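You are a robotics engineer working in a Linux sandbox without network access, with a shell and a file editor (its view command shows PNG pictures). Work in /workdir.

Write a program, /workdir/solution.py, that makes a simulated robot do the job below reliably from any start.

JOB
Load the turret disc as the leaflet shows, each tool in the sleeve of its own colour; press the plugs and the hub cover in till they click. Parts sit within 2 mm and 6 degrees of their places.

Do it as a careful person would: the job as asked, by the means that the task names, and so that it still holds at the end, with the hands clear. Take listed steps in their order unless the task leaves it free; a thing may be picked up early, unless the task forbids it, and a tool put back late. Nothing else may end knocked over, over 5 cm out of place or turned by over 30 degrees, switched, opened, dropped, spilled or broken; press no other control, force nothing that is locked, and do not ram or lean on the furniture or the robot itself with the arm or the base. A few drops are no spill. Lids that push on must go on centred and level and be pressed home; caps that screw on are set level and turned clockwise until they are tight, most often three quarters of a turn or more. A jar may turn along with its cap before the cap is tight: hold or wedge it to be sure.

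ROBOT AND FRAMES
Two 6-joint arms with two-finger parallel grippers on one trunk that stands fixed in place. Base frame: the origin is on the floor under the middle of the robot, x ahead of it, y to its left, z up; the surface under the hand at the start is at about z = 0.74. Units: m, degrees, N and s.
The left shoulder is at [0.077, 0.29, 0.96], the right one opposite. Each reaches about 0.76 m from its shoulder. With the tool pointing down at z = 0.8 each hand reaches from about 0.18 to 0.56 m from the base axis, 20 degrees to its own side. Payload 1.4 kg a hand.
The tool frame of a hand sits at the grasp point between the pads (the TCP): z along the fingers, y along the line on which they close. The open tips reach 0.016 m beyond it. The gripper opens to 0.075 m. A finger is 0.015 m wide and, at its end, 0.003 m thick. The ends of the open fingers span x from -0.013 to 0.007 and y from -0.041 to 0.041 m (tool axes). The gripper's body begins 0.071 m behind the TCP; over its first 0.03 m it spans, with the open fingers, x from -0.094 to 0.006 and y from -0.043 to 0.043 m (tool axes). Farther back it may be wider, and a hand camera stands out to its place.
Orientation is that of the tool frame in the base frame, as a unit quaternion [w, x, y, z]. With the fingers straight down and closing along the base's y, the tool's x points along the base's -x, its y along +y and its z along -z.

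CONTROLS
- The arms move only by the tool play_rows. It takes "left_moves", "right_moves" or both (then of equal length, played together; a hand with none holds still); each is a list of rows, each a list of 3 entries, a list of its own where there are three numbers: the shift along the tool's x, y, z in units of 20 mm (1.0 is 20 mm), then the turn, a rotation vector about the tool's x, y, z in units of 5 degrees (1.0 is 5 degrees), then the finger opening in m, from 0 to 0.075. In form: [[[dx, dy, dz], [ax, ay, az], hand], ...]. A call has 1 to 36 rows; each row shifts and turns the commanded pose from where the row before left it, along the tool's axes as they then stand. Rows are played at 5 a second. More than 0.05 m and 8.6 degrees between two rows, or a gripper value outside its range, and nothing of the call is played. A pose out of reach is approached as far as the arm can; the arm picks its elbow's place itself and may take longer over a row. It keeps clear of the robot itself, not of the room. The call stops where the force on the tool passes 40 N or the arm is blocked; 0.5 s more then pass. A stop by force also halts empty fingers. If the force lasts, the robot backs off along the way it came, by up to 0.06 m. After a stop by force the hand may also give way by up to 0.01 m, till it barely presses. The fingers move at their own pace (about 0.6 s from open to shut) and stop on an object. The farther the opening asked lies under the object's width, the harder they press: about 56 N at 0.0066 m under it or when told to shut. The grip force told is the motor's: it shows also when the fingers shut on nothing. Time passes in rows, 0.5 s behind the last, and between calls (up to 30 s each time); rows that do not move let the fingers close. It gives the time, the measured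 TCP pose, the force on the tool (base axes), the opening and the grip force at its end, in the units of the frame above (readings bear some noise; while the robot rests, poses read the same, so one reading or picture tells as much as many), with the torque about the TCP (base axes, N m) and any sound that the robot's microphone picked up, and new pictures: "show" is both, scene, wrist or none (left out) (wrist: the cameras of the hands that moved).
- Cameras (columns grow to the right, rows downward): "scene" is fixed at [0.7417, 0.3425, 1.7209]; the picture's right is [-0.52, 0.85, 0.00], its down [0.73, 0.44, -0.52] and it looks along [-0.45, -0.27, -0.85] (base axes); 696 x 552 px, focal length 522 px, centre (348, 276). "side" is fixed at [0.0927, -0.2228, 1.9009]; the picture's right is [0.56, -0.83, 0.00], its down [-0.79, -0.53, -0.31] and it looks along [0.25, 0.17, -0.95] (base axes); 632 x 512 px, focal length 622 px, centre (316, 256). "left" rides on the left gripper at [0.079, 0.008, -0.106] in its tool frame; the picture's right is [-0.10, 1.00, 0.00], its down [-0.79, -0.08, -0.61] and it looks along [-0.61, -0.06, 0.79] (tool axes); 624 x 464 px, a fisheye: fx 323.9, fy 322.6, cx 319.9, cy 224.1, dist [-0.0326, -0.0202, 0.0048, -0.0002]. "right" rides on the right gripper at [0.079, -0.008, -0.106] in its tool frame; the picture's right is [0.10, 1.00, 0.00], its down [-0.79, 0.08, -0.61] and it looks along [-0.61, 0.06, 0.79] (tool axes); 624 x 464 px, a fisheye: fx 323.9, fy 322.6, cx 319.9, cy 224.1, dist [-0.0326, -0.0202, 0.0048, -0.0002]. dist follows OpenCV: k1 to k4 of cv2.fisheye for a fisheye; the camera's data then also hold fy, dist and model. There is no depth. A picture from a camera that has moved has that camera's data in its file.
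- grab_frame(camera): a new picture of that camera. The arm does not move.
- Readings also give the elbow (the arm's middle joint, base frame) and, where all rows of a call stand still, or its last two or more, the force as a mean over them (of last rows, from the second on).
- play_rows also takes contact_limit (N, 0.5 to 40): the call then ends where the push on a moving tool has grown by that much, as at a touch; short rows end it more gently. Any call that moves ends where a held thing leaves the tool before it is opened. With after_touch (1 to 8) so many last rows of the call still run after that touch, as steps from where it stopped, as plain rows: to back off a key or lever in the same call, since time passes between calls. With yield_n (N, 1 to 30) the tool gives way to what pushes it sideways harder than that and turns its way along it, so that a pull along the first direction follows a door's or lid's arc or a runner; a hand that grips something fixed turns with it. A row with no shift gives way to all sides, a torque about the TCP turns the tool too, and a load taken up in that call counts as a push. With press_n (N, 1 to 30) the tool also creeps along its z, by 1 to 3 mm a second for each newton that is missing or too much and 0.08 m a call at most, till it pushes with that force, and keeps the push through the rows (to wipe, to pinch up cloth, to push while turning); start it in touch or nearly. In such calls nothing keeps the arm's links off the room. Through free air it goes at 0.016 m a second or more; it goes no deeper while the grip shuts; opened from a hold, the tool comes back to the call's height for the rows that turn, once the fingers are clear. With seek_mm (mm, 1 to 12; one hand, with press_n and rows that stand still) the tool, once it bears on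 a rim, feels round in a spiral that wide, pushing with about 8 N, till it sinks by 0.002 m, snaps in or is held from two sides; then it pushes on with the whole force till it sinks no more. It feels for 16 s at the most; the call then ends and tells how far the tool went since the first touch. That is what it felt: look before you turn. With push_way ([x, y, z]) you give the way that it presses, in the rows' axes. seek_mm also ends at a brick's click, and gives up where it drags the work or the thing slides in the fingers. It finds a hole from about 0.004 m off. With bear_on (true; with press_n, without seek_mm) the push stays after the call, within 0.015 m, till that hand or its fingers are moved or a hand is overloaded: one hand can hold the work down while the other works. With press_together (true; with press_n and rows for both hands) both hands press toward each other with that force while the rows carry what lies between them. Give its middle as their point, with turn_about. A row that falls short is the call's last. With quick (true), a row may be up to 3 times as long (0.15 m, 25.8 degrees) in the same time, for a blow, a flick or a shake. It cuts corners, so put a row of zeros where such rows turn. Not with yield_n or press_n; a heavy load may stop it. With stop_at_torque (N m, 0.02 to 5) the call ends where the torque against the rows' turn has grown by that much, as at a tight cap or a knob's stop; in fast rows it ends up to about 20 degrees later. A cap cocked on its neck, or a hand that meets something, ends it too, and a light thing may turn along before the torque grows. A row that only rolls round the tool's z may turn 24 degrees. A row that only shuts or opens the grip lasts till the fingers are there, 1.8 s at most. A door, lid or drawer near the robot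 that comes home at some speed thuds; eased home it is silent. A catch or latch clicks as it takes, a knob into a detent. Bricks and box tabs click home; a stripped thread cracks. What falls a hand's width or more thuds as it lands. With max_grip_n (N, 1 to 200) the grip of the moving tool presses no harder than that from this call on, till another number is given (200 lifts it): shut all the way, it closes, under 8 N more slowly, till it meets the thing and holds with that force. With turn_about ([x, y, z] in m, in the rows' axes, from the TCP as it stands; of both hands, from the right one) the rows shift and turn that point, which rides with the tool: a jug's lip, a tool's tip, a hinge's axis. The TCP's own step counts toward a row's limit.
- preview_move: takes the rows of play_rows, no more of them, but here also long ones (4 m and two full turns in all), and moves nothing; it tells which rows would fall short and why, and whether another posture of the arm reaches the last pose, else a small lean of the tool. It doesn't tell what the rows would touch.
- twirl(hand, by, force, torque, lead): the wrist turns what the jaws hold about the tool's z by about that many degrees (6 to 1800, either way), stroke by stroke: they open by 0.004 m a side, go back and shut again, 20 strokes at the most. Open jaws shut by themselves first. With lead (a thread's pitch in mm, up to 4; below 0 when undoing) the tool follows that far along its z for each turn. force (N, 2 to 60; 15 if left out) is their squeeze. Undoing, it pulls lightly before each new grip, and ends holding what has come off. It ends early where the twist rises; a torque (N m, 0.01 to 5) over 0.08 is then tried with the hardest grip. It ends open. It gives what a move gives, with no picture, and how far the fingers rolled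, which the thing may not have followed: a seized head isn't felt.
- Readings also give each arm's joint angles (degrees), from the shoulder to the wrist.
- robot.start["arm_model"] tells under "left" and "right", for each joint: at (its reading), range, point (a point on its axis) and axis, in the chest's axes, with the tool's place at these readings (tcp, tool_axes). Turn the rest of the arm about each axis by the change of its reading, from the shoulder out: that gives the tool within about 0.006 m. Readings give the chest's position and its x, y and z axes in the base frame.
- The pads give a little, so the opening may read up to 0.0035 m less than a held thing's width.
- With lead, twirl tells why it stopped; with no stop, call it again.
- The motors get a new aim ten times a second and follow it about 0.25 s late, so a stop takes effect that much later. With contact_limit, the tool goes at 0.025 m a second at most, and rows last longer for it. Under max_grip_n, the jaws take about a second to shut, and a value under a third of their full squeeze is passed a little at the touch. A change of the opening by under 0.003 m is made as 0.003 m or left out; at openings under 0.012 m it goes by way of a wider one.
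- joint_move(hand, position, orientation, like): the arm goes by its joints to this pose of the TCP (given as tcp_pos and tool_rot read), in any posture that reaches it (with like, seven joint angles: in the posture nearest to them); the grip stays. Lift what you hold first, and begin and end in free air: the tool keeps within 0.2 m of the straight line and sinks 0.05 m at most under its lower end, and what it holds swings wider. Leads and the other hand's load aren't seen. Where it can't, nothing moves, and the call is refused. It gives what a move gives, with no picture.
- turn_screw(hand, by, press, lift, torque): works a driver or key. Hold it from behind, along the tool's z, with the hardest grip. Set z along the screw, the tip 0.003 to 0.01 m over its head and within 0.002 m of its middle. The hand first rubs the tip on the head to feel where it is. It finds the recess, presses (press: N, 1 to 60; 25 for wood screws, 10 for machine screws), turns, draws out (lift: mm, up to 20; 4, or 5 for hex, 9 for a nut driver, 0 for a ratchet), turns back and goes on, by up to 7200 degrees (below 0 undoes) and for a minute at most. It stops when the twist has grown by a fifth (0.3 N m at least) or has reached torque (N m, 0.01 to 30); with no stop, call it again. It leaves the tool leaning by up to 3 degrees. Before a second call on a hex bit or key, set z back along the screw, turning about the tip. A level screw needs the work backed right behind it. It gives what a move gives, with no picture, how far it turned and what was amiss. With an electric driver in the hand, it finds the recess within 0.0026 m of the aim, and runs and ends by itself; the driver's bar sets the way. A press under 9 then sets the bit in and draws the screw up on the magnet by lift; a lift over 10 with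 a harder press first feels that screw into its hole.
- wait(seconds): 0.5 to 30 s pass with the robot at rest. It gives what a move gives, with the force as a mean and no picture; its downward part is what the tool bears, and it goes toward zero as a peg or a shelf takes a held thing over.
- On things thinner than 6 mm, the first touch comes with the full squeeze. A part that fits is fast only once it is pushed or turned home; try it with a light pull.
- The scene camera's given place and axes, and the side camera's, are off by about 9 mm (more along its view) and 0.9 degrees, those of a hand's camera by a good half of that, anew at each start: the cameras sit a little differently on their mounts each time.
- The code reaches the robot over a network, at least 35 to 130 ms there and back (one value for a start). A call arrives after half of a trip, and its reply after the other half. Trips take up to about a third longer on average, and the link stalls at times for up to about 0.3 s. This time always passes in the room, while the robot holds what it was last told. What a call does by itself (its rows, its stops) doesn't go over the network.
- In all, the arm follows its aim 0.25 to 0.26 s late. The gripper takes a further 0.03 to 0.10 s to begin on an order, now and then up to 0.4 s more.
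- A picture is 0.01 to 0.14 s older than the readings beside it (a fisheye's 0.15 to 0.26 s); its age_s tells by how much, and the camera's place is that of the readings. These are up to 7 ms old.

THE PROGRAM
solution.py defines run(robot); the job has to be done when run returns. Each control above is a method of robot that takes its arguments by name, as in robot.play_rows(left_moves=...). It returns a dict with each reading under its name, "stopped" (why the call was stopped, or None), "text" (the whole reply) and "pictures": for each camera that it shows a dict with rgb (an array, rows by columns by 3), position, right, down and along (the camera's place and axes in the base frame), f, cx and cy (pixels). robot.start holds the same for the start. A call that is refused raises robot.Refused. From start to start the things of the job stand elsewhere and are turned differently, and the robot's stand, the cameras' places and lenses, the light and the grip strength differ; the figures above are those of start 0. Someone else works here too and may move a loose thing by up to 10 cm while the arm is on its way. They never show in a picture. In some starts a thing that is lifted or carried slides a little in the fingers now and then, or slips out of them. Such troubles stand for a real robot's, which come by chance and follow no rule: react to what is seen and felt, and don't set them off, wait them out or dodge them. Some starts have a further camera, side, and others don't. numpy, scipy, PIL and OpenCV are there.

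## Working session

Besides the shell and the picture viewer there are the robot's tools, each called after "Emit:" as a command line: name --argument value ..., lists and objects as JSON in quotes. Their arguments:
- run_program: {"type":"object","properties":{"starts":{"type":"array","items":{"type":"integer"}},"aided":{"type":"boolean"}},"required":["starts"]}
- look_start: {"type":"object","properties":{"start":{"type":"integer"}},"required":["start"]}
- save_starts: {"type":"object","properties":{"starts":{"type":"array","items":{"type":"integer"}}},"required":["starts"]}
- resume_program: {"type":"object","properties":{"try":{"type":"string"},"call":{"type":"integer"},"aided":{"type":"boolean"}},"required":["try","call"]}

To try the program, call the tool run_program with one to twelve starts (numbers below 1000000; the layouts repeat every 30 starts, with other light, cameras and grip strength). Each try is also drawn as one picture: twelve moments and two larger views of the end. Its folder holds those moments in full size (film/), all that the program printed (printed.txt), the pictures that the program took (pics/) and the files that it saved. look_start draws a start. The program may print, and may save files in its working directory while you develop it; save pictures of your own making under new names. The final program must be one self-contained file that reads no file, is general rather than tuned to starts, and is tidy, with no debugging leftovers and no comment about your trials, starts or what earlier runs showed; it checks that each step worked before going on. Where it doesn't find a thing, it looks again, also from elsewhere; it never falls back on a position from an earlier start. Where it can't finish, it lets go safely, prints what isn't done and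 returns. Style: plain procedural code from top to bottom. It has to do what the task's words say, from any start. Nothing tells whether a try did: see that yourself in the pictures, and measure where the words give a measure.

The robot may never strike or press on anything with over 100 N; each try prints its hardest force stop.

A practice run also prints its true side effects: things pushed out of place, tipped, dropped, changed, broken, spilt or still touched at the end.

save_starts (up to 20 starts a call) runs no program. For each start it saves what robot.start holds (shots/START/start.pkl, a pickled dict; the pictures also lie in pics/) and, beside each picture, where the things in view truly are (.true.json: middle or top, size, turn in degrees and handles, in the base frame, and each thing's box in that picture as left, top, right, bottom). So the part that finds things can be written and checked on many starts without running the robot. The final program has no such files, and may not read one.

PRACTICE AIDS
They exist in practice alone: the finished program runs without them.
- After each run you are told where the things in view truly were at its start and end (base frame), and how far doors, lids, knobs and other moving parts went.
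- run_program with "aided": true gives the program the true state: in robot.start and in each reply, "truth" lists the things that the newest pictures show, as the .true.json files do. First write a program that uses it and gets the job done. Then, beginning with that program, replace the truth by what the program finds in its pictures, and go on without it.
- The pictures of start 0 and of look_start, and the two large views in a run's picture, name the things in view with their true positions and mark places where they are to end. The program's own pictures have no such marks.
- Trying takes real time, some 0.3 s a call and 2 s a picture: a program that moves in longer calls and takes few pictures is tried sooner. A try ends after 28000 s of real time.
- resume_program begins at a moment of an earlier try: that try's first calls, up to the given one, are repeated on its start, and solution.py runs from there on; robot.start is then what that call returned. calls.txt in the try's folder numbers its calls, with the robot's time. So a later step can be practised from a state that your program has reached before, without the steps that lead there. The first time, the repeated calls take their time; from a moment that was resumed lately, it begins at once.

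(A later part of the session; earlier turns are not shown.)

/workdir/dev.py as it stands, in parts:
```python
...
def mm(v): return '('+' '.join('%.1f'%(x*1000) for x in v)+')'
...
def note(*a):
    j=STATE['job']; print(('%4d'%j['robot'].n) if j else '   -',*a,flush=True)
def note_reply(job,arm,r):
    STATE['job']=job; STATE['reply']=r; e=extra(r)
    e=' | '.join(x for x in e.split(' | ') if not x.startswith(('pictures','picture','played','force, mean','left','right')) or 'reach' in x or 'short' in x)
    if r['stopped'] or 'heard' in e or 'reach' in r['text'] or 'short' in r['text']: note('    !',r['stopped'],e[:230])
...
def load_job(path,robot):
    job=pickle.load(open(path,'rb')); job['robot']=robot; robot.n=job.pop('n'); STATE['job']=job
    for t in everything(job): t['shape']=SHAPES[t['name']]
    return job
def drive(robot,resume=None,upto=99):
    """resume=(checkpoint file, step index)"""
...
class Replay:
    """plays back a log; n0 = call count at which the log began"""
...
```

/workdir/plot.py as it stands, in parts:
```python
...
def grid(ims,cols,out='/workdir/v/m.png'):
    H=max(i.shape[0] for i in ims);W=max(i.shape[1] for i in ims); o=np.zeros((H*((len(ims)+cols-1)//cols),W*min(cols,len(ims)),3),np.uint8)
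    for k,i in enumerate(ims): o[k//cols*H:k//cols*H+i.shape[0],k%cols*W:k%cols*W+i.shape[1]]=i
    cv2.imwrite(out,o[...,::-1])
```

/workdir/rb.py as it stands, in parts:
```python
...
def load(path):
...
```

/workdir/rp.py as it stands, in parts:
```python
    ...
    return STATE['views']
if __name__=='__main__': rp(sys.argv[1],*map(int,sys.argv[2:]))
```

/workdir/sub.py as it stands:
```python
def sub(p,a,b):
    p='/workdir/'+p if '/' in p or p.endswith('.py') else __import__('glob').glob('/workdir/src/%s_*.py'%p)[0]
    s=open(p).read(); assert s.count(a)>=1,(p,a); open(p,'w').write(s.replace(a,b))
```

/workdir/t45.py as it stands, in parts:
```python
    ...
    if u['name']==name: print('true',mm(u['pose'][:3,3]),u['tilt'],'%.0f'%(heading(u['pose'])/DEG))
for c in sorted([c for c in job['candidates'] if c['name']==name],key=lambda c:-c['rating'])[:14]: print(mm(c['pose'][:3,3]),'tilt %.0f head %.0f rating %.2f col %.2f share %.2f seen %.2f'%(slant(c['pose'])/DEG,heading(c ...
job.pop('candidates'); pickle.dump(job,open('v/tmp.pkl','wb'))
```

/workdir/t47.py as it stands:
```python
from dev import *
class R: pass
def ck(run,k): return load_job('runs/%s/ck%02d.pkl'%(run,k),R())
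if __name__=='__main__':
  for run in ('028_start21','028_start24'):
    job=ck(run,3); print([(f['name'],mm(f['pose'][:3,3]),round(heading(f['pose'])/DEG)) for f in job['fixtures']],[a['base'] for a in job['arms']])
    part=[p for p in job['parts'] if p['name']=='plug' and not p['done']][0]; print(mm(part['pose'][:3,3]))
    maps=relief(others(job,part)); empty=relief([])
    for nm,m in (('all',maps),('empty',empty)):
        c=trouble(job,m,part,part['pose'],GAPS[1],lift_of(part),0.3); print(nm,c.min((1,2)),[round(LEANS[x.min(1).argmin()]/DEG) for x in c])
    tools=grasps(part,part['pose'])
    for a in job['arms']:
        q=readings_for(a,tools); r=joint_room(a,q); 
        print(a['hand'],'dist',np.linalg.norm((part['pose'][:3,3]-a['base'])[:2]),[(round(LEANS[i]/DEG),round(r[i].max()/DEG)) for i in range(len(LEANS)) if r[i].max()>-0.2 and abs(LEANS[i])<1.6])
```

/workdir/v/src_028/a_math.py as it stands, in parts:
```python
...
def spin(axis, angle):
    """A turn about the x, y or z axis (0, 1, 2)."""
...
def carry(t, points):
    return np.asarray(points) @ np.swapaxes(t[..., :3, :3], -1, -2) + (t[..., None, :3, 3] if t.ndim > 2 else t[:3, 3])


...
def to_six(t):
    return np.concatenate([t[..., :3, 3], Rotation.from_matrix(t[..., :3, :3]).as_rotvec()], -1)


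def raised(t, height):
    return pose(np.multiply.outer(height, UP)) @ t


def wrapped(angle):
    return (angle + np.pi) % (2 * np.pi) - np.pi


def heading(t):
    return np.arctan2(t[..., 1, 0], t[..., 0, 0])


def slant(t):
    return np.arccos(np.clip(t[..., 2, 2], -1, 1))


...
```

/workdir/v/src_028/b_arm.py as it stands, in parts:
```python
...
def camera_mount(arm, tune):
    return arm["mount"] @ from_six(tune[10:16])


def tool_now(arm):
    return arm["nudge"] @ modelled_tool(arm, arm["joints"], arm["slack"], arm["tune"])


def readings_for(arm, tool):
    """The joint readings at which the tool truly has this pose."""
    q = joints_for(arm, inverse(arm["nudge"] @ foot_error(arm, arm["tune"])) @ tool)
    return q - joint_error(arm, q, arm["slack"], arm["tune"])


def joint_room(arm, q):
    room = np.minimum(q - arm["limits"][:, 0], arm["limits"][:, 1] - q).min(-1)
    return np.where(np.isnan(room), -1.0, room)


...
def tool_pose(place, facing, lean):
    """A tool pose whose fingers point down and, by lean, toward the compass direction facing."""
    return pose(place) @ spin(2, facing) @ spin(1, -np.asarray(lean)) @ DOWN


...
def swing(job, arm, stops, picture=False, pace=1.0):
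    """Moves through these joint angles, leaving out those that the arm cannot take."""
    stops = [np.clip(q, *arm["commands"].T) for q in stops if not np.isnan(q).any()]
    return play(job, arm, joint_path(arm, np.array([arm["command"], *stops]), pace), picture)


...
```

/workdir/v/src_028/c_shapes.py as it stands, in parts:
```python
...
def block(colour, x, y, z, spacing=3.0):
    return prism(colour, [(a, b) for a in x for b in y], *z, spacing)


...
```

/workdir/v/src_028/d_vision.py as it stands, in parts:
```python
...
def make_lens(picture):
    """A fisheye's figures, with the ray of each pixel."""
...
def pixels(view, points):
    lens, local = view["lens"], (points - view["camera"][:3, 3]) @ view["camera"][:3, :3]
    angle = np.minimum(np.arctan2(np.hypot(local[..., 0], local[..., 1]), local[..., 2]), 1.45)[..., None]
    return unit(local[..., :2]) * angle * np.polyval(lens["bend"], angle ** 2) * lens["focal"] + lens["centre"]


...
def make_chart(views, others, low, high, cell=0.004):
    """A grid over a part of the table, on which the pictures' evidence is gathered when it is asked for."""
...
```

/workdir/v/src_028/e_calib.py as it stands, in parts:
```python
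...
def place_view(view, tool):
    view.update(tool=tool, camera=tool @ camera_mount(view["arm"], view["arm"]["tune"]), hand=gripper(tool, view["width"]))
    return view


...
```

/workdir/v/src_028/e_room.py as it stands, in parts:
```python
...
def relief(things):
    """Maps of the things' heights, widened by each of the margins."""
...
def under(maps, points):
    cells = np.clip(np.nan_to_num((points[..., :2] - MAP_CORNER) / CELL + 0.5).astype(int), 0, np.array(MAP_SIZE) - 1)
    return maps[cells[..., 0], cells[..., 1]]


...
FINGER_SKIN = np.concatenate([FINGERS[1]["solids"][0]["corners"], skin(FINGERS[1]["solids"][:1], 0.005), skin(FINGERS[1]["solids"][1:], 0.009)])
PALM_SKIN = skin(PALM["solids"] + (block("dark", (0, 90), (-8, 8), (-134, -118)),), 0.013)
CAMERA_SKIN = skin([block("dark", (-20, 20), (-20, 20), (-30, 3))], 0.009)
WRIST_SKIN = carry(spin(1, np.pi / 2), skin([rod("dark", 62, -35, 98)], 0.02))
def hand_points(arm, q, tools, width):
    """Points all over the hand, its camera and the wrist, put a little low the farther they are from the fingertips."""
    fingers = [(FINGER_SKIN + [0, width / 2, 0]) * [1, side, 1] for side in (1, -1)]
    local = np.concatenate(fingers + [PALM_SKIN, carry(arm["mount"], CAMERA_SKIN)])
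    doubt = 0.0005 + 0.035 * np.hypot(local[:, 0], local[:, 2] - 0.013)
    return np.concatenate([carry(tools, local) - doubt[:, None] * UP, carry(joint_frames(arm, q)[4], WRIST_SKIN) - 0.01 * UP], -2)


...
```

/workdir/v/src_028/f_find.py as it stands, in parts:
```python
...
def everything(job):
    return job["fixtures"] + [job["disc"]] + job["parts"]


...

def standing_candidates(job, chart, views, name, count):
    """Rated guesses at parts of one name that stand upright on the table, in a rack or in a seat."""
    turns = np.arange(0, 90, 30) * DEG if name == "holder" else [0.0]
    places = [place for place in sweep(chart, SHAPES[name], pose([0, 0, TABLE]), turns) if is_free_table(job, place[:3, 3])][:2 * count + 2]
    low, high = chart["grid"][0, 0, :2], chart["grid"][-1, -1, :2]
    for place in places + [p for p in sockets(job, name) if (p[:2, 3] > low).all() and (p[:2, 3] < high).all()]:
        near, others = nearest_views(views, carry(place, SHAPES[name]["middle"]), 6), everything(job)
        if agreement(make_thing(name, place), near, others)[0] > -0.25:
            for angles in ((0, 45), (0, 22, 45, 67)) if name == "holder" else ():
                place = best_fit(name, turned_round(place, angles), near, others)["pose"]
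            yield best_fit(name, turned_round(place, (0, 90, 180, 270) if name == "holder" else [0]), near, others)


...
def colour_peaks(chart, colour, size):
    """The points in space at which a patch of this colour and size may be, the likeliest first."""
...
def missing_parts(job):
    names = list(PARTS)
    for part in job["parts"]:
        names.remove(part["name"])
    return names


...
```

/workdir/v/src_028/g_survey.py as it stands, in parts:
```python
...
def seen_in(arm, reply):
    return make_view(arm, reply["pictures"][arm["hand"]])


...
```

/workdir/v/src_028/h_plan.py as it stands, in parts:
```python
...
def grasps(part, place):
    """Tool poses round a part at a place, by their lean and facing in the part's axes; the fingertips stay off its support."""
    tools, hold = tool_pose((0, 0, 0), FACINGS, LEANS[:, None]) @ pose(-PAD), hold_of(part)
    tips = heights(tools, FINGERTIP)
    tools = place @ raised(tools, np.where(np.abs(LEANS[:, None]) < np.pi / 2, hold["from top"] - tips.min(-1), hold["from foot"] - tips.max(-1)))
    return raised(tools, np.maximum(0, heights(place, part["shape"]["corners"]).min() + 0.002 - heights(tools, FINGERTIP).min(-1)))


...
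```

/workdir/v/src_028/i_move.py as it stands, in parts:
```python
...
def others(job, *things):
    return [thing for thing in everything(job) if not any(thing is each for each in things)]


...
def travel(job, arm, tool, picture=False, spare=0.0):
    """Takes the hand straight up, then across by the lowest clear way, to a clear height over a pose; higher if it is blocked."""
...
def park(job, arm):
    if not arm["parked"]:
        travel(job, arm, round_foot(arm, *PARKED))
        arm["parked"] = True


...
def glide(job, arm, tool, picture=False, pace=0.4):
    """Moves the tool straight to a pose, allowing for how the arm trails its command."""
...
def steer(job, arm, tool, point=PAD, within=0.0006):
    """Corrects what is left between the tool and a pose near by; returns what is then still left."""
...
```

View /workdir/v/m.png

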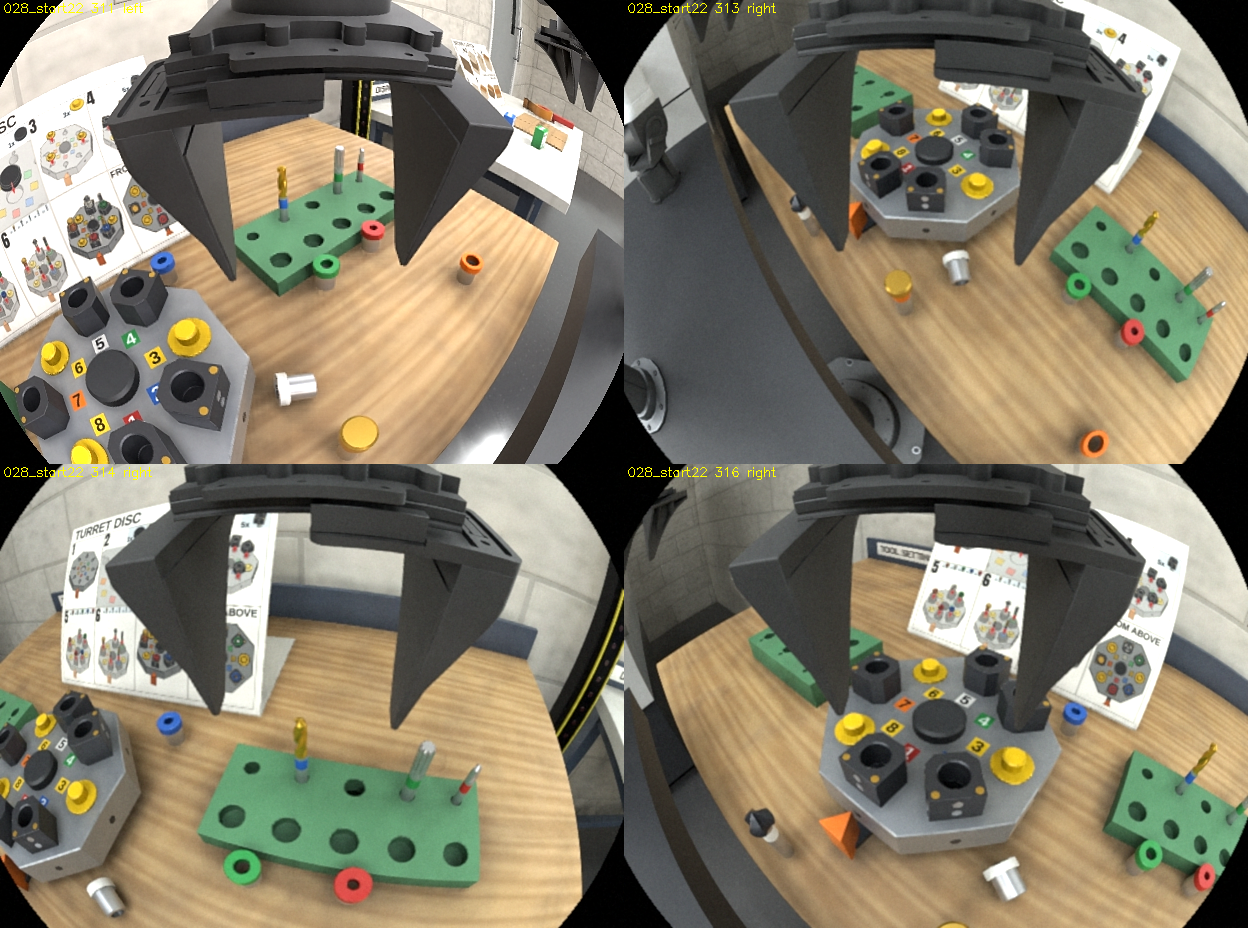

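```bash
cd /workdir && export OMP_NUM_THREADS=1 OPENBLAS_NUM_THREADS=1 && cat rp.py; cat > mksearch.py <<'E'
"""python mksearch.py RUN... : replays runs and saves each find_parts call (job, views, bounds) to ds/find_RUN_N.pkl"""
from dev import *
import lib, io, contextlib, copy
def strip(t): return {k:v for k,v in t.items() if k!='shape'}
def dump(run):
    fp=lib.find_parts
    def find_parts(job,views,low,high):
        n=job['robot'].n; before=[strip(p) for p in job['parts']]
        fp(job,views,low,high)
        if n>30:
            d=dict(parts=before,after=[strip(p) for p in job['parts']],fixtures=[strip(p) for p in job['fixtures']],disc=strip(job['disc']),step=job['step'],low=low,high=high,
                   arms=[{k:v for k,v in a.items() if k not in('held','lens')} for a in job['arms']],gains=[a['lens']['gain'] for a in job['arms']],
                   views=[dict(hand=v['arm']['hand'],tool=v['tool'],width=v['width'],png=cv2.imencode('.png',v['rgb'])[1]) for v in views])
            pickle.dump(d,open('ds/find_%s_%d.pkl'%(run,n),'wb'))
    lib.find_parts=find_parts; step=lib.do_step
    out=io.StringIO()
    with contextlib.redirect_stdout(out): drive(Replay(run))
    lib.find_parts=fp; lib.do_step=step; print(run,out.getvalue().split('\n')[-3:])
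LENS={}
def load_find(path):
    d=pickle.load(open(path,'rb')); run='_'.join(os.path.basename(path).split('_')[1:3])
    if run not in LENS: st=Replay(run).start; LENS[run]=[make_lens(st['pictures'][h]) for h in HANDS]
    sh=lambda t: dict(t,shape=SHAPES[t['name']])
    job=dict(parts=[sh(p) for p in d['parts']],fixtures=[sh(p) for p in d['fixtures']],disc=sh(d['disc']),step=d['step'],arms=d['arms'],after=[sh(p) for p in d['after']])
    for a,l,g in zip(job['arms'],LENS[run],d['gains']): a['lens']=l; l['gain']=g; a['held']=None
    V=[]
    for v in d['views']:
        a=job['arms'][HANDS.index(v['hand'])]; V.append(place_view(dict(arm=a,lens=a['lens'],rgb=cv2.imdecode(v['png'],cv2.IMREAD_COLOR),width=v['width']),v['tool']))
    return job,V,d['low'],d['high']
if __name__=='__main__':
    for run in sys.argv[1:]: dump(run)
E
python mksearch.py 028_start22 028_start19 028_start20 & python mksearch.py 028_start26 028_start25 028_start24; wait; ls ds | grep find
```

```text
"""python rp.py run step [stopcall] : replays a logged run from a checkpoint"""
from dev import *
import dev
def rp(run,k,stop=10**9,upto=99,n0=0,quiet=False):
    import importlib
    STATE['views']=[]; saved=(lib.do_step,lib.survey); out=sys.stdout
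    if quiet: sys.stdout=open('/dev/null','w')
    drive(Replay(run,n0,stop),resume=('/workdir/runs/%s/ck%02d.pkl'%(run,k),k) if k>=0 else None,upto=upto)
    lib.do_step,lib.survey=saved; sys.stdout=out
    return STATE['views']
if __name__=='__main__': rp(sys.argv[1],*map(int,sys.argv[2:]))
028_start22 ['Not done: white sleeve, green sleeve, blue sleeve, orange sleeve, red sleeve, white tool, orange tool, green tool, red tool, blue tool', ' 422 END sim 923 real 91 cpu 91', '']
028_start19 ['The turret disc is loaded.', ' 741 END sim 1290 real 169 cpu 168', '']
028_start20 ['The turret disc is loaded.', ' 558 END sim 1012 real 225 cpu 224', '']
028_start26 ['Not done: white sleeve, green sleeve, blue sleeve, orange sleeve, red sleeve, white tool, orange tool, green tool, red tool, blue tool', ' 395 END sim 867 real 93 cpu 93', '']
028_start25 ['The turret disc is loaded.', ' 645 END sim 1200 real 192 cpu 191', '']
028_start24 ['Not done: plug, holder, holder, holder, holder, holder, white sleeve, green sleeve, blue sleeve, orange sleeve, red sleeve, white tool, orange tool, green tool, red tool, blue tool', ' 124 END sim 291 real 232 cpu 230', '']
find_028_start19_290.pkl
find_028_start19_383.pkl
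find_028_start19_499.pkl
find_028_start20_33.pkl
find_028_start22_163.pkl
find_028_start22_316.pkl
find_028_start22_337.pkl
find_028_start22_343.pkl
find_028_start22_364.pkl
find_028_start22_373.pkl
find_028_start22_394.pkl
find_028_start22_400.pkl
find_028_start22_421.pkl
find_028_start24_118.pkl
find_028_start24_123.pkl
find_028_start24_33.pkl
find_028_start25_142.pkl
find_028_start26_124.pkl
find_028_start26_216.pkl
find_028_start26_372.pkl
find_028_start26_382.pkl
find_028_start26_388.pkl
find_028_start26_394.pkl
```

```bash
cd /workdir && export OMP_NUM_THREADS=1 OPENBLAS_NUM_THREADS=1 && cat > t49.py <<'E'
from mksearch import *
import lib
def show(job,V,name,n=6):
    for c in sorted([c for c in job.get('candidates',[]) if c['name']==name],key=lambda c:-c['rating'])[:n]: print('  ',mm(carry(c['pose'],c['shape']['middle'])),'tilt %.0f head %.0f rating %.2f col %.2f share %.2f seen %.2f'%(slant(c['pose'])/DEG,np.arctan2(c['pose'][1,2],c['pose'][0,2])/DEG,c['rating'],c['colours'],c['share'],c['seen']),any(c is p for p in job['parts']))
if __name__=='__main__':
  for f in sys.argv[1:]:
    job,V,low,high=load_find('ds/find_%s.pkl'%f); names=missing_parts(job); print(f,names,len(V))
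    chart=make_chart(V,everything(job),low,high)
    if 'white sleeve' in names: print([mm(p) for p in colour_peaks(chart,COLOURS.index('white'),0.032)[:6]])
    find_parts(job,V,low,high)
    for nm in set(names): show(job,V,nm)
E
python t49.py 028_start22_316 028_start22_337 028_start26_372 028_start26_382
```

```text
028_start22_316 ['white sleeve'] 5
['(346.9 -42.6 762.0)', '(190.9 -154.6 786.0)', '(206.9 -230.6 840.0)', '(190.9 -230.6 756.0)']
   (356.9 -46.5 756.4) tilt 97 head 177 rating 1.01 col 0.63 share 0.42 seen 7.72 False
   (358.1 -42.5 754.2) tilt 101 head -177 rating 1.00 col 0.65 share 0.39 seen 7.47 False
   (356.7 -43.1 754.6) tilt 82 head 169 rating 0.97 col 0.60 share 0.40 seen 7.74 False
   (356.8 -43.1 754.6) tilt 82 head 169 rating 0.97 col 0.60 share 0.40 seen 7.74 False
   (340.7 -37.8 762.9) tilt 68 head -46 rating 0.96 col 0.55 share 0.43 seen 7.77 False
   (346.4 -48.1 758.0) tilt 0 head 88 rating 0.80 col 0.42 share 0.40 seen 7.51 False
028_start22_337 ['white sleeve'] 20
['(346.4 -43.0 762.0)', '(738.4 -103.0 774.0)', '(746.4 309.0 762.0)', '(626.4 201.0 780.0)', '(626.4 109.0 780.0)', '(630.4 1.0 774.0)']
   (356.0 -43.9 754.6) tilt 82 head 167 rating 0.98 col 0.61 share 0.41 seen 6.72 False
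   (355.9 -43.9 754.6) tilt 82 head 167 rating 0.98 col 0.61 share 0.41 seen 6.73 False
   (355.9 -43.9 754.6) tilt 82 head 167 rating 0.98 col 0.61 share 0.40 seen 6.73 False
   (355.9 -43.8 754.6) tilt 82 head 168 rating 0.98 col 0.61 share 0.40 seen 6.71 False
   (353.0 -45.1 759.7) tilt 96 head -175 rating 0.91 col 0.55 share 0.39 seen 6.94 False
   (345.0 -47.1 758.0) tilt 0 head 82 rating 0.76 col 0.38 share 0.41 seen 8.17 False
028_start26_372 ['white sleeve'] 5
['(571.5 -74.1 768.0)', '(651.5 -102.1 810.0)', '(731.5 85.9 840.0)']
   -   found white sleeve (559.7 -78.5 740.0) tilt 0 rating 0.87 share 0.63
   (559.7 -78.5 758.0) tilt 0 head 48 rating 0.87 col 0.34 share 0.63 seen 1.67 True
   (706.9 -169.5 758.0) tilt 0 head -168 rating 0.14 col -0.06 share 0.28 seen 2.07 False
028_start26_382 ['white sleeve'] 5
['(579.7 -66.5 756.0)', '(751.7 -194.5 786.0)', '(683.7 -74.5 786.0)', '(739.7 -86.5 840.0)', '(595.7 89.5 804.0)', '(703.7 -170.5 774.0)']
   -   found white sleeve (539.6 -70.0 756.0) tilt 92 rating 1.27 share 0.67
   (557.6 -69.4 755.3) tilt 92 head 2 rating 1.27 col 0.69 share 0.67 seen 2.78 True
   (560.8 -65.7 753.8) tilt 93 head -14 rating 1.20 col 0.69 share 0.60 seen 2.69 False
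   (568.2 -63.7 751.1) tilt 65 head -18 rating 1.15 col 0.70 share 0.52 seen 2.40 False
   (567.8 -64.2 751.0) tilt 64 head -16 rating 1.14 col 0.69 share 0.53 seen 2.40 False
   (566.1 -62.7 754.6) tilt 82 head -26 rating 1.13 col 0.72 share 0.48 seen 2.58 False
   (746.9 -178.0 793.9) tilt 85 head -98 rating 0.74 col 0.18 share 0.70 seen 0.79 False
```

```bash
cd /workdir && export OMP_NUM_THREADS=1 OPENBLAS_NUM_THREADS=1 && cat > t50.py <<'E'
from t47 import *
import lib
for run in ('028_start24','028_start21'):
    job=ck(run,3); part=[p for p in job['parts'] if p['name']=='plug' and not p['done']][0]
    maps=relief(others(job,part)); lib.LEANS=np.arange(30,66,2)*DEG; lib.FACINGS=np.arange(-90,90,5)*DEG
    tools=grasps(part,part['pose']); out=[]
    nf=2*len(FINGER_SKIN); npalm=len(PALM_SKIN); nc=len(CAMERA_SKIN)
    for a in job['arms']:
        q=readings_for(a,tools); r=joint_room(a,q)
        for i,j in np.argwhere(r>-3*DEG):
            P=hand_points(a,q[i,j],tools[i,j],0.031); d=P[:,2]-under(maps,P)[:,1]
            out.append((d.min(),a['hand'],round(lib.LEANS[i]/DEG),round(wrapped(lib.FACINGS[j]+heading(part['pose']))/DEG),round(r[i,j]/DEG),mm([d[:nf].min(),d[nf:nf+npalm].min(),d[nf+npalm:nf+npalm+nc].min(),d[nf+npalm+nc:].min()])))
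    for o in sorted(out)[::-1][:8]: print(run,o[1:])
print(len(P), to_six(a['mount'])*[1000,1000,1000,57,57,57])
E
python t50.py; python - <<'E'
import cv2,glob
im=cv2.imread('/workdir/runs/028_start21/film/'+sorted(__import__('os').listdir('/workdir/runs/028_start21/film'))[4]); print(im.shape)
cv2.imwrite('/workdir/v/m.png',cv2.resize(im[150:450,130:450],None,fx=3,fy=3,interpolation=cv2.INTER_CUBIC).astype(float).clip(0,170)*1.5)
E
```

```text
028_start24 ('left', 48, 50, -1, '(16.2 36.3 16.6 106.7)')
028_start24 ('left', 50, 50, 7, '(16.2 32.8 11.7 117.0)')
028_start24 ('left', 52, 50, 12, '(16.2 27.3 5.9 122.0)')
028_start24 ('left', 52, 55, 1, '(16.2 5.2 5.9 102.6)')
028_start24 ('left', 54, 50, 17, '(16.2 21.8 -0.1 118.1)')
028_start24 ('left', 54, 55, 7, '(16.2 6.3 -0.1 112.6)')
028_start24 ('left', 40, 25, 0, '(16.2 17.7 -2.2 142.5)')
028_start24 ('left', 40, 20, 3, '(16.2 17.7 -3.1 142.3)')
028_start21 ('left', 38, -10, 6, '(-17.8 4.0 -20.0 63.9)')
028_start21 ('left', 38, -5, 1, '(-17.8 4.0 -20.0 64.4)')
028_start21 ('left', 36, -20, 2, '(-20.2 9.9 -14.3 69.0)')
028_start21 ('left', 36, -15, -1, '(-20.2 9.9 -14.3 68.5)')
028_start21 ('left', 38, -20, 11, '(-20.8 4.8 -19.1 66.2)')
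028_start21 ('left', 38, -15, 9, '(-20.8 4.8 -19.1 64.3)')
028_start21 ('right', 34, 30, 2, '(-22.8 11.8 -20.1 83.0)')
028_start21 ('right', 34, 35, 1, '(-22.8 11.8 -9.7 83.1)')
1102 [  78.924   -7.858 -106.353  -30.351  -27.585   80.623]
(400, 640, 3)[ WARN:0@0.024] global loadsave.cpp:1063 imwrite_ Unsupported depth image for selected encoder is fallbacked to CV_8U.
```

View /workdir/v/m.png

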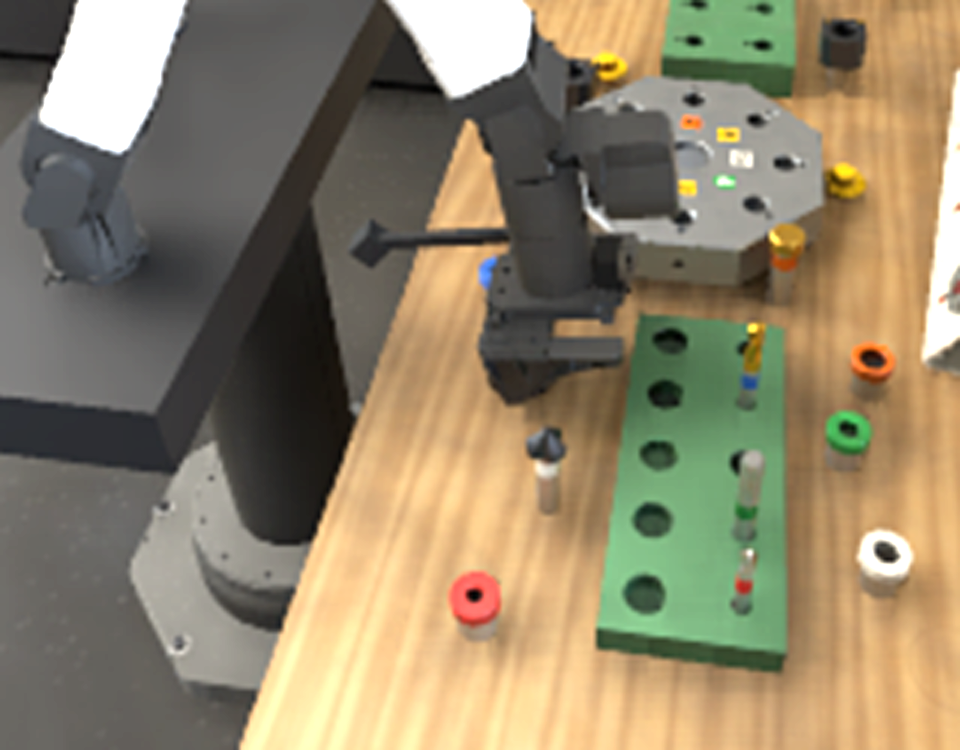

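```bash
cd /workdir && cat > exp2.py <<'E'
from dev import *
def main(robot):
    sys.stdout=open('out.txt','w',buffering=1)
    job=load_job('/workdir/runs/028_start21/ck00.pkl',Log(robot)); arm=job['arms'][1]; arm['opening']=0.03
    for lean,roll in ((62,0),(75,0),(88,0),(75,25),(75,-25)):
        T=tool_pose((0.56,-0.63,0.9),-33*DEG,lean*DEG)@spin(2,roll*DEG)
        cam=(T@camera_mount(arm,arm['tune']))[:3,3]; T=raised(T,TABLE+0.035-cam[2])
        travel(job,arm,T); glide(job,arm,T); steer(job,arm,T); out=[]
        for k in range(14):
            r=glide(job,arm,raised(T,-0.003*(k+1)),pace=0.3)
            C=tool_now(arm)@camera_mount(arm,arm['tune']); out.append('%.1f/%.0f'%((C[2,3]-TABLE)*1000,r['right_force'][2]))
            if C[2,3]-TABLE>0.035-0.003*(k+1)+0.010: break
        note('lean',lean,'roll',roll,'tip z %.1f'%((tool_now(arm)[2,3]-TABLE)*1000),C[2,:3].round(2),' '.join(out))
        arm['trail']=np.zeros(6); glide(job,arm,raised(T,0.02))
    T=tool_pose((0.40,-0.05,1.0),35*DEG,80*DEG)@spin(2,-90*DEG)
    park(job,arm)
    L=job['arms'][0]
    swing(job,arm,[readings_for(arm,tool_pose((0.30,-0.13,0.93),20*DEG,10*DEG))])
    cam=(tool_now(arm)@arm['mount'])[:3,3]; note('cam',cam)
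    for d,f in (((0.06,0.16,0.0),-95),((0.12,0.15,0.03),-115)):
        q=readings_for(L,tool_pose(cam+d,f*DEG,25*DEG)); note(q/DEG,joint_room(L,q))
        if joint_room(L,q)>0:
            v=seen_in(L,swing(job,L,[q],True)); pickle.dump((v['rgb'],v['camera'],tool_now(arm),camera_mount(arm,arm['tune']),{k:v['lens'][k] for k in('focal','centre','bend')}),open('cam%d.pkl'%-f,'wb'))
E
cat > solution.py <<'E'
import sys; sys.path.insert(0,'/workdir')
import exp2
def run(robot): exp2.main(robot)
E
head -25 runs/028_start21/calls.txt | tail -5
```

```text
21 50.9 s play_rows
22 52.9 s play_rows
23 81.3 s preview_move
24 81.4 s preview_move
25 84.5 s play_rows
```

Emit:
resume_program --try "028_start21" --call 22

```text
start 21: the program ran to its end; ended at 192 s after 89 calls; force stops 0; side effects: none; picture: runs/029_start21/film.png
truly, at the start (base frame, m): tool holder middle [0.624, 0.161, 0.775], turned 91.0 degrees; red reducing sleeve middle [0.375, -0.479, 0.758], turned -49.0 degrees; spotting drill middle [0.54, -0.458, 0.786], turned -90.0 degrees; tool holder middle [0.532, 0.438, 0.775], turned 30.0 degrees; blue reducing sleeve middle [0.334, -0.193, 0.758], turned -123.0 degrees; twist drill middle [0.54, -0.296, 0.798], turned -90.0 degrees; tool holder middle [0.686, 0.36, 0.775], turned -87.0 degrees; green reducing sleeve middle [0.612, -0.317, 0.758], turned -38.0 degrees; reamer middle [0.54, -0.404, 0.794], turned -90.0 degrees; tool holder middle [0.36, 0.052, 0.775], turned 82.0 degrees; white reducing sleeve middle [0.631, -0.413, 0.758], turned 169.0 degrees; countersink middle [0.406, -0.385, 0.782], turned -6.0 degrees; tool holder middle [0.455, 0.42, 0.775], turned -6.0 degrees; orange reducing sleeve middle [0.633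, -0.248, 0.758], turned 151.0 degrees; bar stop middle [0.566, -0.161, 0.778], turned -127.0 degrees; blanking plug middle [0.304, 0.133, 0.753], turned -160.0 degrees
truly, at the end (base frame, m): tool holder middle [0.624, 0.161, 0.775], turned 91.0 degrees; red reducing sleeve middle [0.375, -0.479, 0.758], turned -49.0 degrees; spotting drill middle [0.54, -0.458, 0.786], turned -90.0 degrees; tool holder middle [0.532, 0.438, 0.775], turned 30.0 degrees; blue reducing sleeve middle [0.334, -0.193, 0.758], turned -123.0 degrees; twist drill middle [0.54, -0.296, 0.798], turned -90.0 degrees; tool holder middle [0.686, 0.36, 0.775], turned -87.0 degrees; green reducing sleeve middle [0.612, -0.317, 0.758], turned -38.0 degrees; reamer middle [0.54, -0.404, 0.794], turned -90.0 degrees; tool holder middle [0.36, 0.052, 0.775], turned 82.0 degrees; white reducing sleeve middle [0.631, -0.413, 0.758], turned 169.0 degrees; countersink middle [0.406, -0.385, 0.782], turned -6.0 degrees; tool holder middle [0.455, 0.42, 0.775], turned -6.0 degrees; orange reducing sleeve middle [0.633, -0.248, 0.758], turned 151.0 degrees; bar stop middle [0.566, -0.161, 0.778], turned -127.0 degrees; blanking plug middle [0.304, 0.133, 0.753], turned -160.0 degrees
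```

```bash
cd /workdir && cat runs/029_start21/out.txt | grep -v travel; ls runs/029_start21; cat > t51.py <<'E'
from dev import *
ims=[]
for f in sorted(glob.glob('runs/029_start21/cam*.pkl')):
    rgb,C,T,M,lens=pickle.load(open(f,'rb')); v=dict(rgb=rgb,camera=C,lens=lens); c=pixels(v,(T@M)[:3,3]); x0,y0=np.clip(c-[90,90],0,999).astype(int)
    im=np.clip(cv2.resize(rgb[y0:y0+180,x0:x0+180],None,fx=4,fy=4,interpolation=cv2.INTER_CUBIC)*1.6,0,255).astype(np.uint8)
    P=[(x,y,z) for x in(-.01,.01) for y in(-.01,.01) for z in(-.02,0)]
    U=(pixels(v,carry(T@M,P))-[x0,y0])*4
    for i in range(8):
        for b in(1,2,4):
            if not i&b: cv2.line(im,tuple(U[i].astype(int)),tuple(U[i|b].astype(int)),(255,0,255))
    ims.append(im[::-1,::-1])
grid(ims,2)
E
python t51.py
```

```text
  36 lean 62 roll 0 tip z 33.3 [-0.1   0.98  0.18] 31.4/2 29.5/2 26.8/1 23.5/-0 19.6/1 17.9/1 14.3/-1 12.5/1 12.3/5 11.7/6 11.9/7 11.7/9
  54 lean 75 roll 0 tip z 68.9 [-0.1   0.91  0.41] 31.6/1 28.5/1 26.5/-0 23.7/-2 19.7/1 16.2/3 15.4/2 15.1/4 14.8/7 14.6/8 14.8/9
  71 lean 88 roll 0 tip z 101.1 [-0.1   0.78  0.62] 33.0/4 31.5/2 28.5/3 24.0/1 21.4/1 18.3/4 17.8/2 17.7/3 17.6/5 17.1/5
  89 lean 75 roll 25 tip z 65.1 [0.32 0.87 0.38] 32.7/1 28.0/-3 26.0/2 23.5/3 20.0/2 17.0/3 15.0/1 15.1/3 14.6/8 14.9/6 15.0/6
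 106 lean 75 roll -25 tip z 61.6 [-0.51  0.79  0.34] 35.1/1 30.4/1 28.2/-3 24.6/1 21.1/2 18.9/1 17.2/3 17.2/3 16.9/7 17.3/1
 110 cam [ 0.215 -0.172  1.024]
 110 [-51.676  13.791 -10.786 -23.424 -18.781 -42.329] 0.3739142278807083
 111 [-45.31   37.747 -54.626   6.181 -25.37  -69.942] -0.14277828875399573
calls.txt
cam95.pkl
film
film.png
log.pkl
out.txt
pics
printed.txt
solution.py
```

View /workdir/v/m.png

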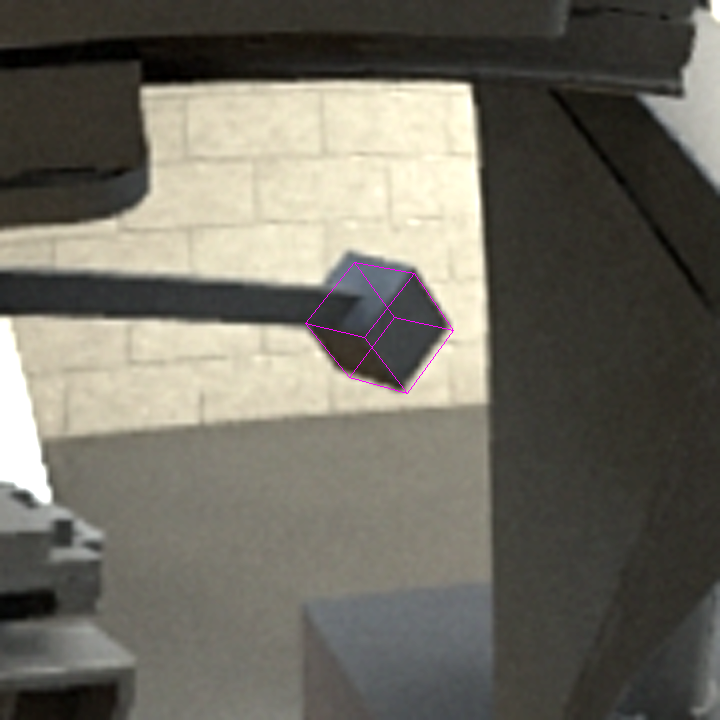

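```bash
cd /workdir && export OMP_NUM_THREADS=1 OPENBLAS_NUM_THREADS=1; python - <<'E'
from sub import sub
sub('src/e_room.py','block("dark", (0, 90), (-8, 8), (-134, -118))','block("dark", (0, 80), (-12, 12), (-122, -108))')
sub('src/e_room.py','block("dark", (-20, 20), (-20, 20), (-30, 3))], 0.009','block("dark", (-11, 11), (-11, 11), (-22, 0))], 0.007')
E
cat t35.py; python t17.py 028_start19 028_start20 028_start21 028_start22 & python t17.py 028_start23 028_start24 028_start25 028_start26; wait;  V=8 python t18.py 19 20 21 22 23 24 25 26 | cut -c1-170
```

```text
"""random fallen poses: can the planner recover?"""
from t18 import *
rng=np.random.default_rng(int(sys.argv[1])); N=int(sys.argv[2])
TILT={'sleeve':[82,82,82,180],'tool':[90],'plug':[50,130,180],'cover':[180],'holder':[75,180]}
res=[]
for it in range(N):
    s=rng.choice([0,1,2,3,4,5,6,7,8,9,14,17]); job=getjob(s); k=rng.integers(9,19) if rng.random()<0.8 else rng.integers(0,9)
    for name,st in STEPS[:k]:
        p=[p for p in job['parts'] if p['name']==name and not p['done']][0]; p.update(done=True,pose=seat_of(job,name,st))
    name,st=STEPS[k]; part=[p for p in job['parts'] if p['name']==name and not p['done']][0]; seat=seat_of(job,name,st)
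    maps=relief(others(job,part)); tilt=rng.choice(TILT[part['kind']]) if name not in('white tool','orange tool') else 85
    for tr in range(200):
        u=rng.random()**2; xy=(part['pose'][:2,3]*(1-u)+seat[:2,3]*u)+rng.normal(size=2)*0.04
        P=tipped(part,pose([*xy,TABLE]),rng.random()*6.283,tilt*DEG); pts=carry(P,part['shape']['points'])
        if (under(maps,pts)[:,0]<TABLE+0.001).all() and is_over(job['fixtures'][0],pts).all(): break
    part['pose']=P; gap=(under(maps,pts)<TABLE+0.001).all(0).sum(); t=time.time()
    p,out=legs(job,[part],seat); ok=np.isfinite(p['cost']) and not p['staged']; res.append(ok)
    print(s,name,tilt,xy.round(2),'margin',gap,'OK' if ok else 'FAIL','%.1fs'%(time.time()-t),' | '.join(out))
print(np.mean(res))
23 disc [ 0.428 -0.012] 14 rms 0.69 0.18 miss [] ['1.55', '1.54', '1.19'] bad [] [('white tool', '1.08'), ('red tool', '1.14')] 25s
19 disc [ 0.428 -0.205] 16 rms 0.69 0.22 miss [] ['1.54', '1.48', '1.27'] bad [] [('red tool', '0.92'), ('holder', '1.04')] 27s
20 disc [0.482 0.046] 15 rms 0.76 0.17 miss [] ['1.51', '1.48', '1.17'] bad [] [('holder', '1.04'), ('green sleeve', '1.10')] 23s
24 disc [0.468 0.115] 14 rms 0.61 0.13 miss [] ['1.57', '1.35', '1.14'] bad [] [('green sleeve', '0.97'), ('holder', '1.13')] 27s
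21 disc [ 0.476 -0.047] 15 rms 0.67 0.13 miss [] ['1.53', '1.52', '1.16'] bad [] [('holder', '1.12'), ('holder', '1.15')] 23s
25 disc [ 0.438 -0.061] 12 rms 0.55 0.14 miss [] ['1.54', '1.48', '1.13'] bad [] [('white tool', '0.93'), ('holder', '0.98')] 26s
22 disc [0.428 0.094] 16 rms 0.46 0.13 miss [] ['1.48', '1.47', '1.24'] bad [] [('white tool', '1.01'), ('holder', '1.16')] 22s
26 disc [0.483 0.046] 12 rms 0.72 0.16 miss [] ['1.53', '1.38', '1.17'] bad [] [('holder', '0.79'), ('white tool', '0.99')] 21s
== layout 19 [ 0.428 -0.205]
  plug           2 l c3.4 l8 w7>7 j56 1,4>0,5 | r c0.3 l8 w7>7 j56 0,2>0,0
  holder         6 l c3.9 l8 w8>7 j56 2,18>5,44 | r c0.6 l2 w1>1 j56 -1,-45>1,61
  holder         0 l c8.0 l44 w43>44 j56 6,10>-23,-22
  11 s
== layout 20 [0.482 0.046]
  holder         3 l c6.3 l2 w2>2 j56 2,59>-2,-62 | r c2.6 l26 w25>25 j56 7,9>9,13
  orange sleeve  6 r c4.1 l20 w19>20 j56 4,4>1,-5 | l c0.3 l8 w7>7 j56 0,7>0,6
  white tool     4 r c6.9 l8 w7>8 j56 2,0>2,-2 | l c3.7 l32 w32>32 j56 -1,0>-2,-2
  11 s
== layout 21 [ 0.476 -0.047]
  plug           7 NO WAY [ 0.62  -0.009]
  holder         4 l c6.4 l8 w8>7 j56 -4,-23>4,51 | r c3.1 l26 w25>25 j56 -11,-25>-11,-25
  holder         3 l c4.9 l8 w8>7 j56 0,10>-1,-2 | r c1.6 l14 w14>14 j56 -1,-8>6,22
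  13 s
== layout 22 [0.428 0.094]
  holder         0 l c5.6 l26 w25>26 j56 -3,-9>10,22 | r c1.0 l8 w7>7 j56 -8,-61>3,31
  white sleeve   4 r c3.9 l8 w7>8 j56 -1,-3>0,5 | l c0.8 l14 w14>14 j56 0,-2>0,-2
  orange sleeve  6 r c3.4 l8 w8>8 j56 0,0>0,5 | l c0.2 l8 w7>7 j56 0,-2>2,5
  8 s
== layout 23 [ 0.428 -0.012]
  holder         3 l c4.9 l8 w8>8 j56 1,-7>-2,-38 | r c1.7 l8 w7>7 j56 5,25>3,13
  orange tool    6 r c8.5 l20 w20>19 j56 -17,-71>1,-2 g
  8 s
== layout 24 [0.468 0.115]
  plug           7 l c10.4 l50 w49>49 j56 29,29>-3,-1 | l c0.2 l2 w1>1 j56 1,11>0,-4
  orange tool    6 r c7.9 l44 w43>44 j56 2,1>-2,-3 | l c0.3 l8 w7>7 j56 0,1>0,3
  7 s
== layout 25 [ 0.438 -0.061]
  holder         3 l c3.8 l8 w7>7 j56 5,29>2,6 | r c0.6 l14 w14>14 j56 0,4>4,21
  holder         6 l c4.6 l20 w19>20 j56 1,-2>11,28 | l c0.7 l8 w7>7 j56 -5,-58>5,30
  holder         0 l c6.6 l32 w31>31 j56 -22,-46>11,14 | r c0.5 l2 w1>1 j56 -1,-56>1,45
  12 s
== layout 26 [0.483 0.046]
  holder         0 l c13.5 l56 w55>56 j56 25,18>0,0 | r c0.7 l8 w7>7 j56 0,-7>5,38
  orange sleeve  6 r c3.8 l8 w8>7 j56 -7,-63>0,-3 | l c0.3 l8 w7>7 j56 0,-4>1,6
  10 s
```

```bash
cd /workdir && for f in runs/02[4-8]_start*/out.txt; do awk -v f=${f#runs/} '/ PLAN /{p=$3" "$4; if($0!~/NONE/) n++} /left the tool|SLID/{s=$0; sub(/ +/," ",s); printf "%s carry#%d %s :%s\n", substr(f,1,11), n, p, substr(s,1,60)}' $f; done | awk '{print}' | cut -c1-130
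```

```text
025_start0/ carry#23 orange tool : 529     ! stopped in row 5 (right hand): the held thing lef
025_start1/ carry#14 white sleeve : 306     ! stopped in row 5 (right hand): the held thing lef
025_start3/ carry#13 green sleeve : 310     ! stopped in row 4 (right hand): the held thing lef
025_start8/ carry#16 blue sleeve : 341     ! stopped in row 5 (right hand): the held thing lef
025_start8/ carry#27 orange tool : 481     ! stopped in row 4 (left hand): the held thing left
027_start16 carry#4 plug 7 : 126   grip (-4.8 0.9 -0.6) [-0.0 7.0 -0.0] 0.47 SLID 0.64
027_start16 carry#4 plug 7 : 132   grip (-6.2 0.1 -0.1) [0.0 -4.6 0.0] 0.66 SLID 0.88
027_start7/ carry#16 white tool : 401     ! stopped in row 4 (right hand): the held thing lef
028_start19 carry#16 holder 0 : 369   grip (2.8 0.1 1.1) [0.3 -2.7 0.0] 0.28 SLID 0.91
028_start19 carry#21 orange sleeve : 483   grip (0.7 0.3 9.9) [-0.1 0.3 0.0] 0.24 SLID 1.00
028_start19 carry#21 orange sleeve : 490     ! stopped in row 5 (right hand): the held thing lef
028_start20 carry#6 holder 4 : 154   grip (1.6 -0.6 5.0) [0.4 -1.6 0.1] 0.35 SLID 0.81
028_start20 carry#8 holder 3 : 197   grip (3.0 -0.1 5.1) [-0.1 -0.6 -0.6] 0.30 SLID 0.89
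028_start22 carry#6 holder 3 : 156     ! stopped in row 6 (left hand): the held thing left
028_start22 carry#10 holder 0 : 240   grip (3.0 -0.2 7.4) [0.2 2.2 0.2] 0.40 SLID 0.94
028_start22 carry#13 white sleeve : 307     ! stopped in row 5 (left hand): the held thing left
028_start25 carry#5 holder 4 : 134     ! stopped in row 6 (right hand): the held thing lef
028_start26 carry#9 holder 1 : 208     ! stopped in row 7 (left hand): the held thing left
028_start26 carry#14 holder 0 : 319   grip (2.5 0.2 5.4) [0.1 -0.1 0.1] 0.43 SLID 1.01
028_start26 carry#16 white sleeve : 364     ! stopped in row 13 (right hand): the held thing le
```

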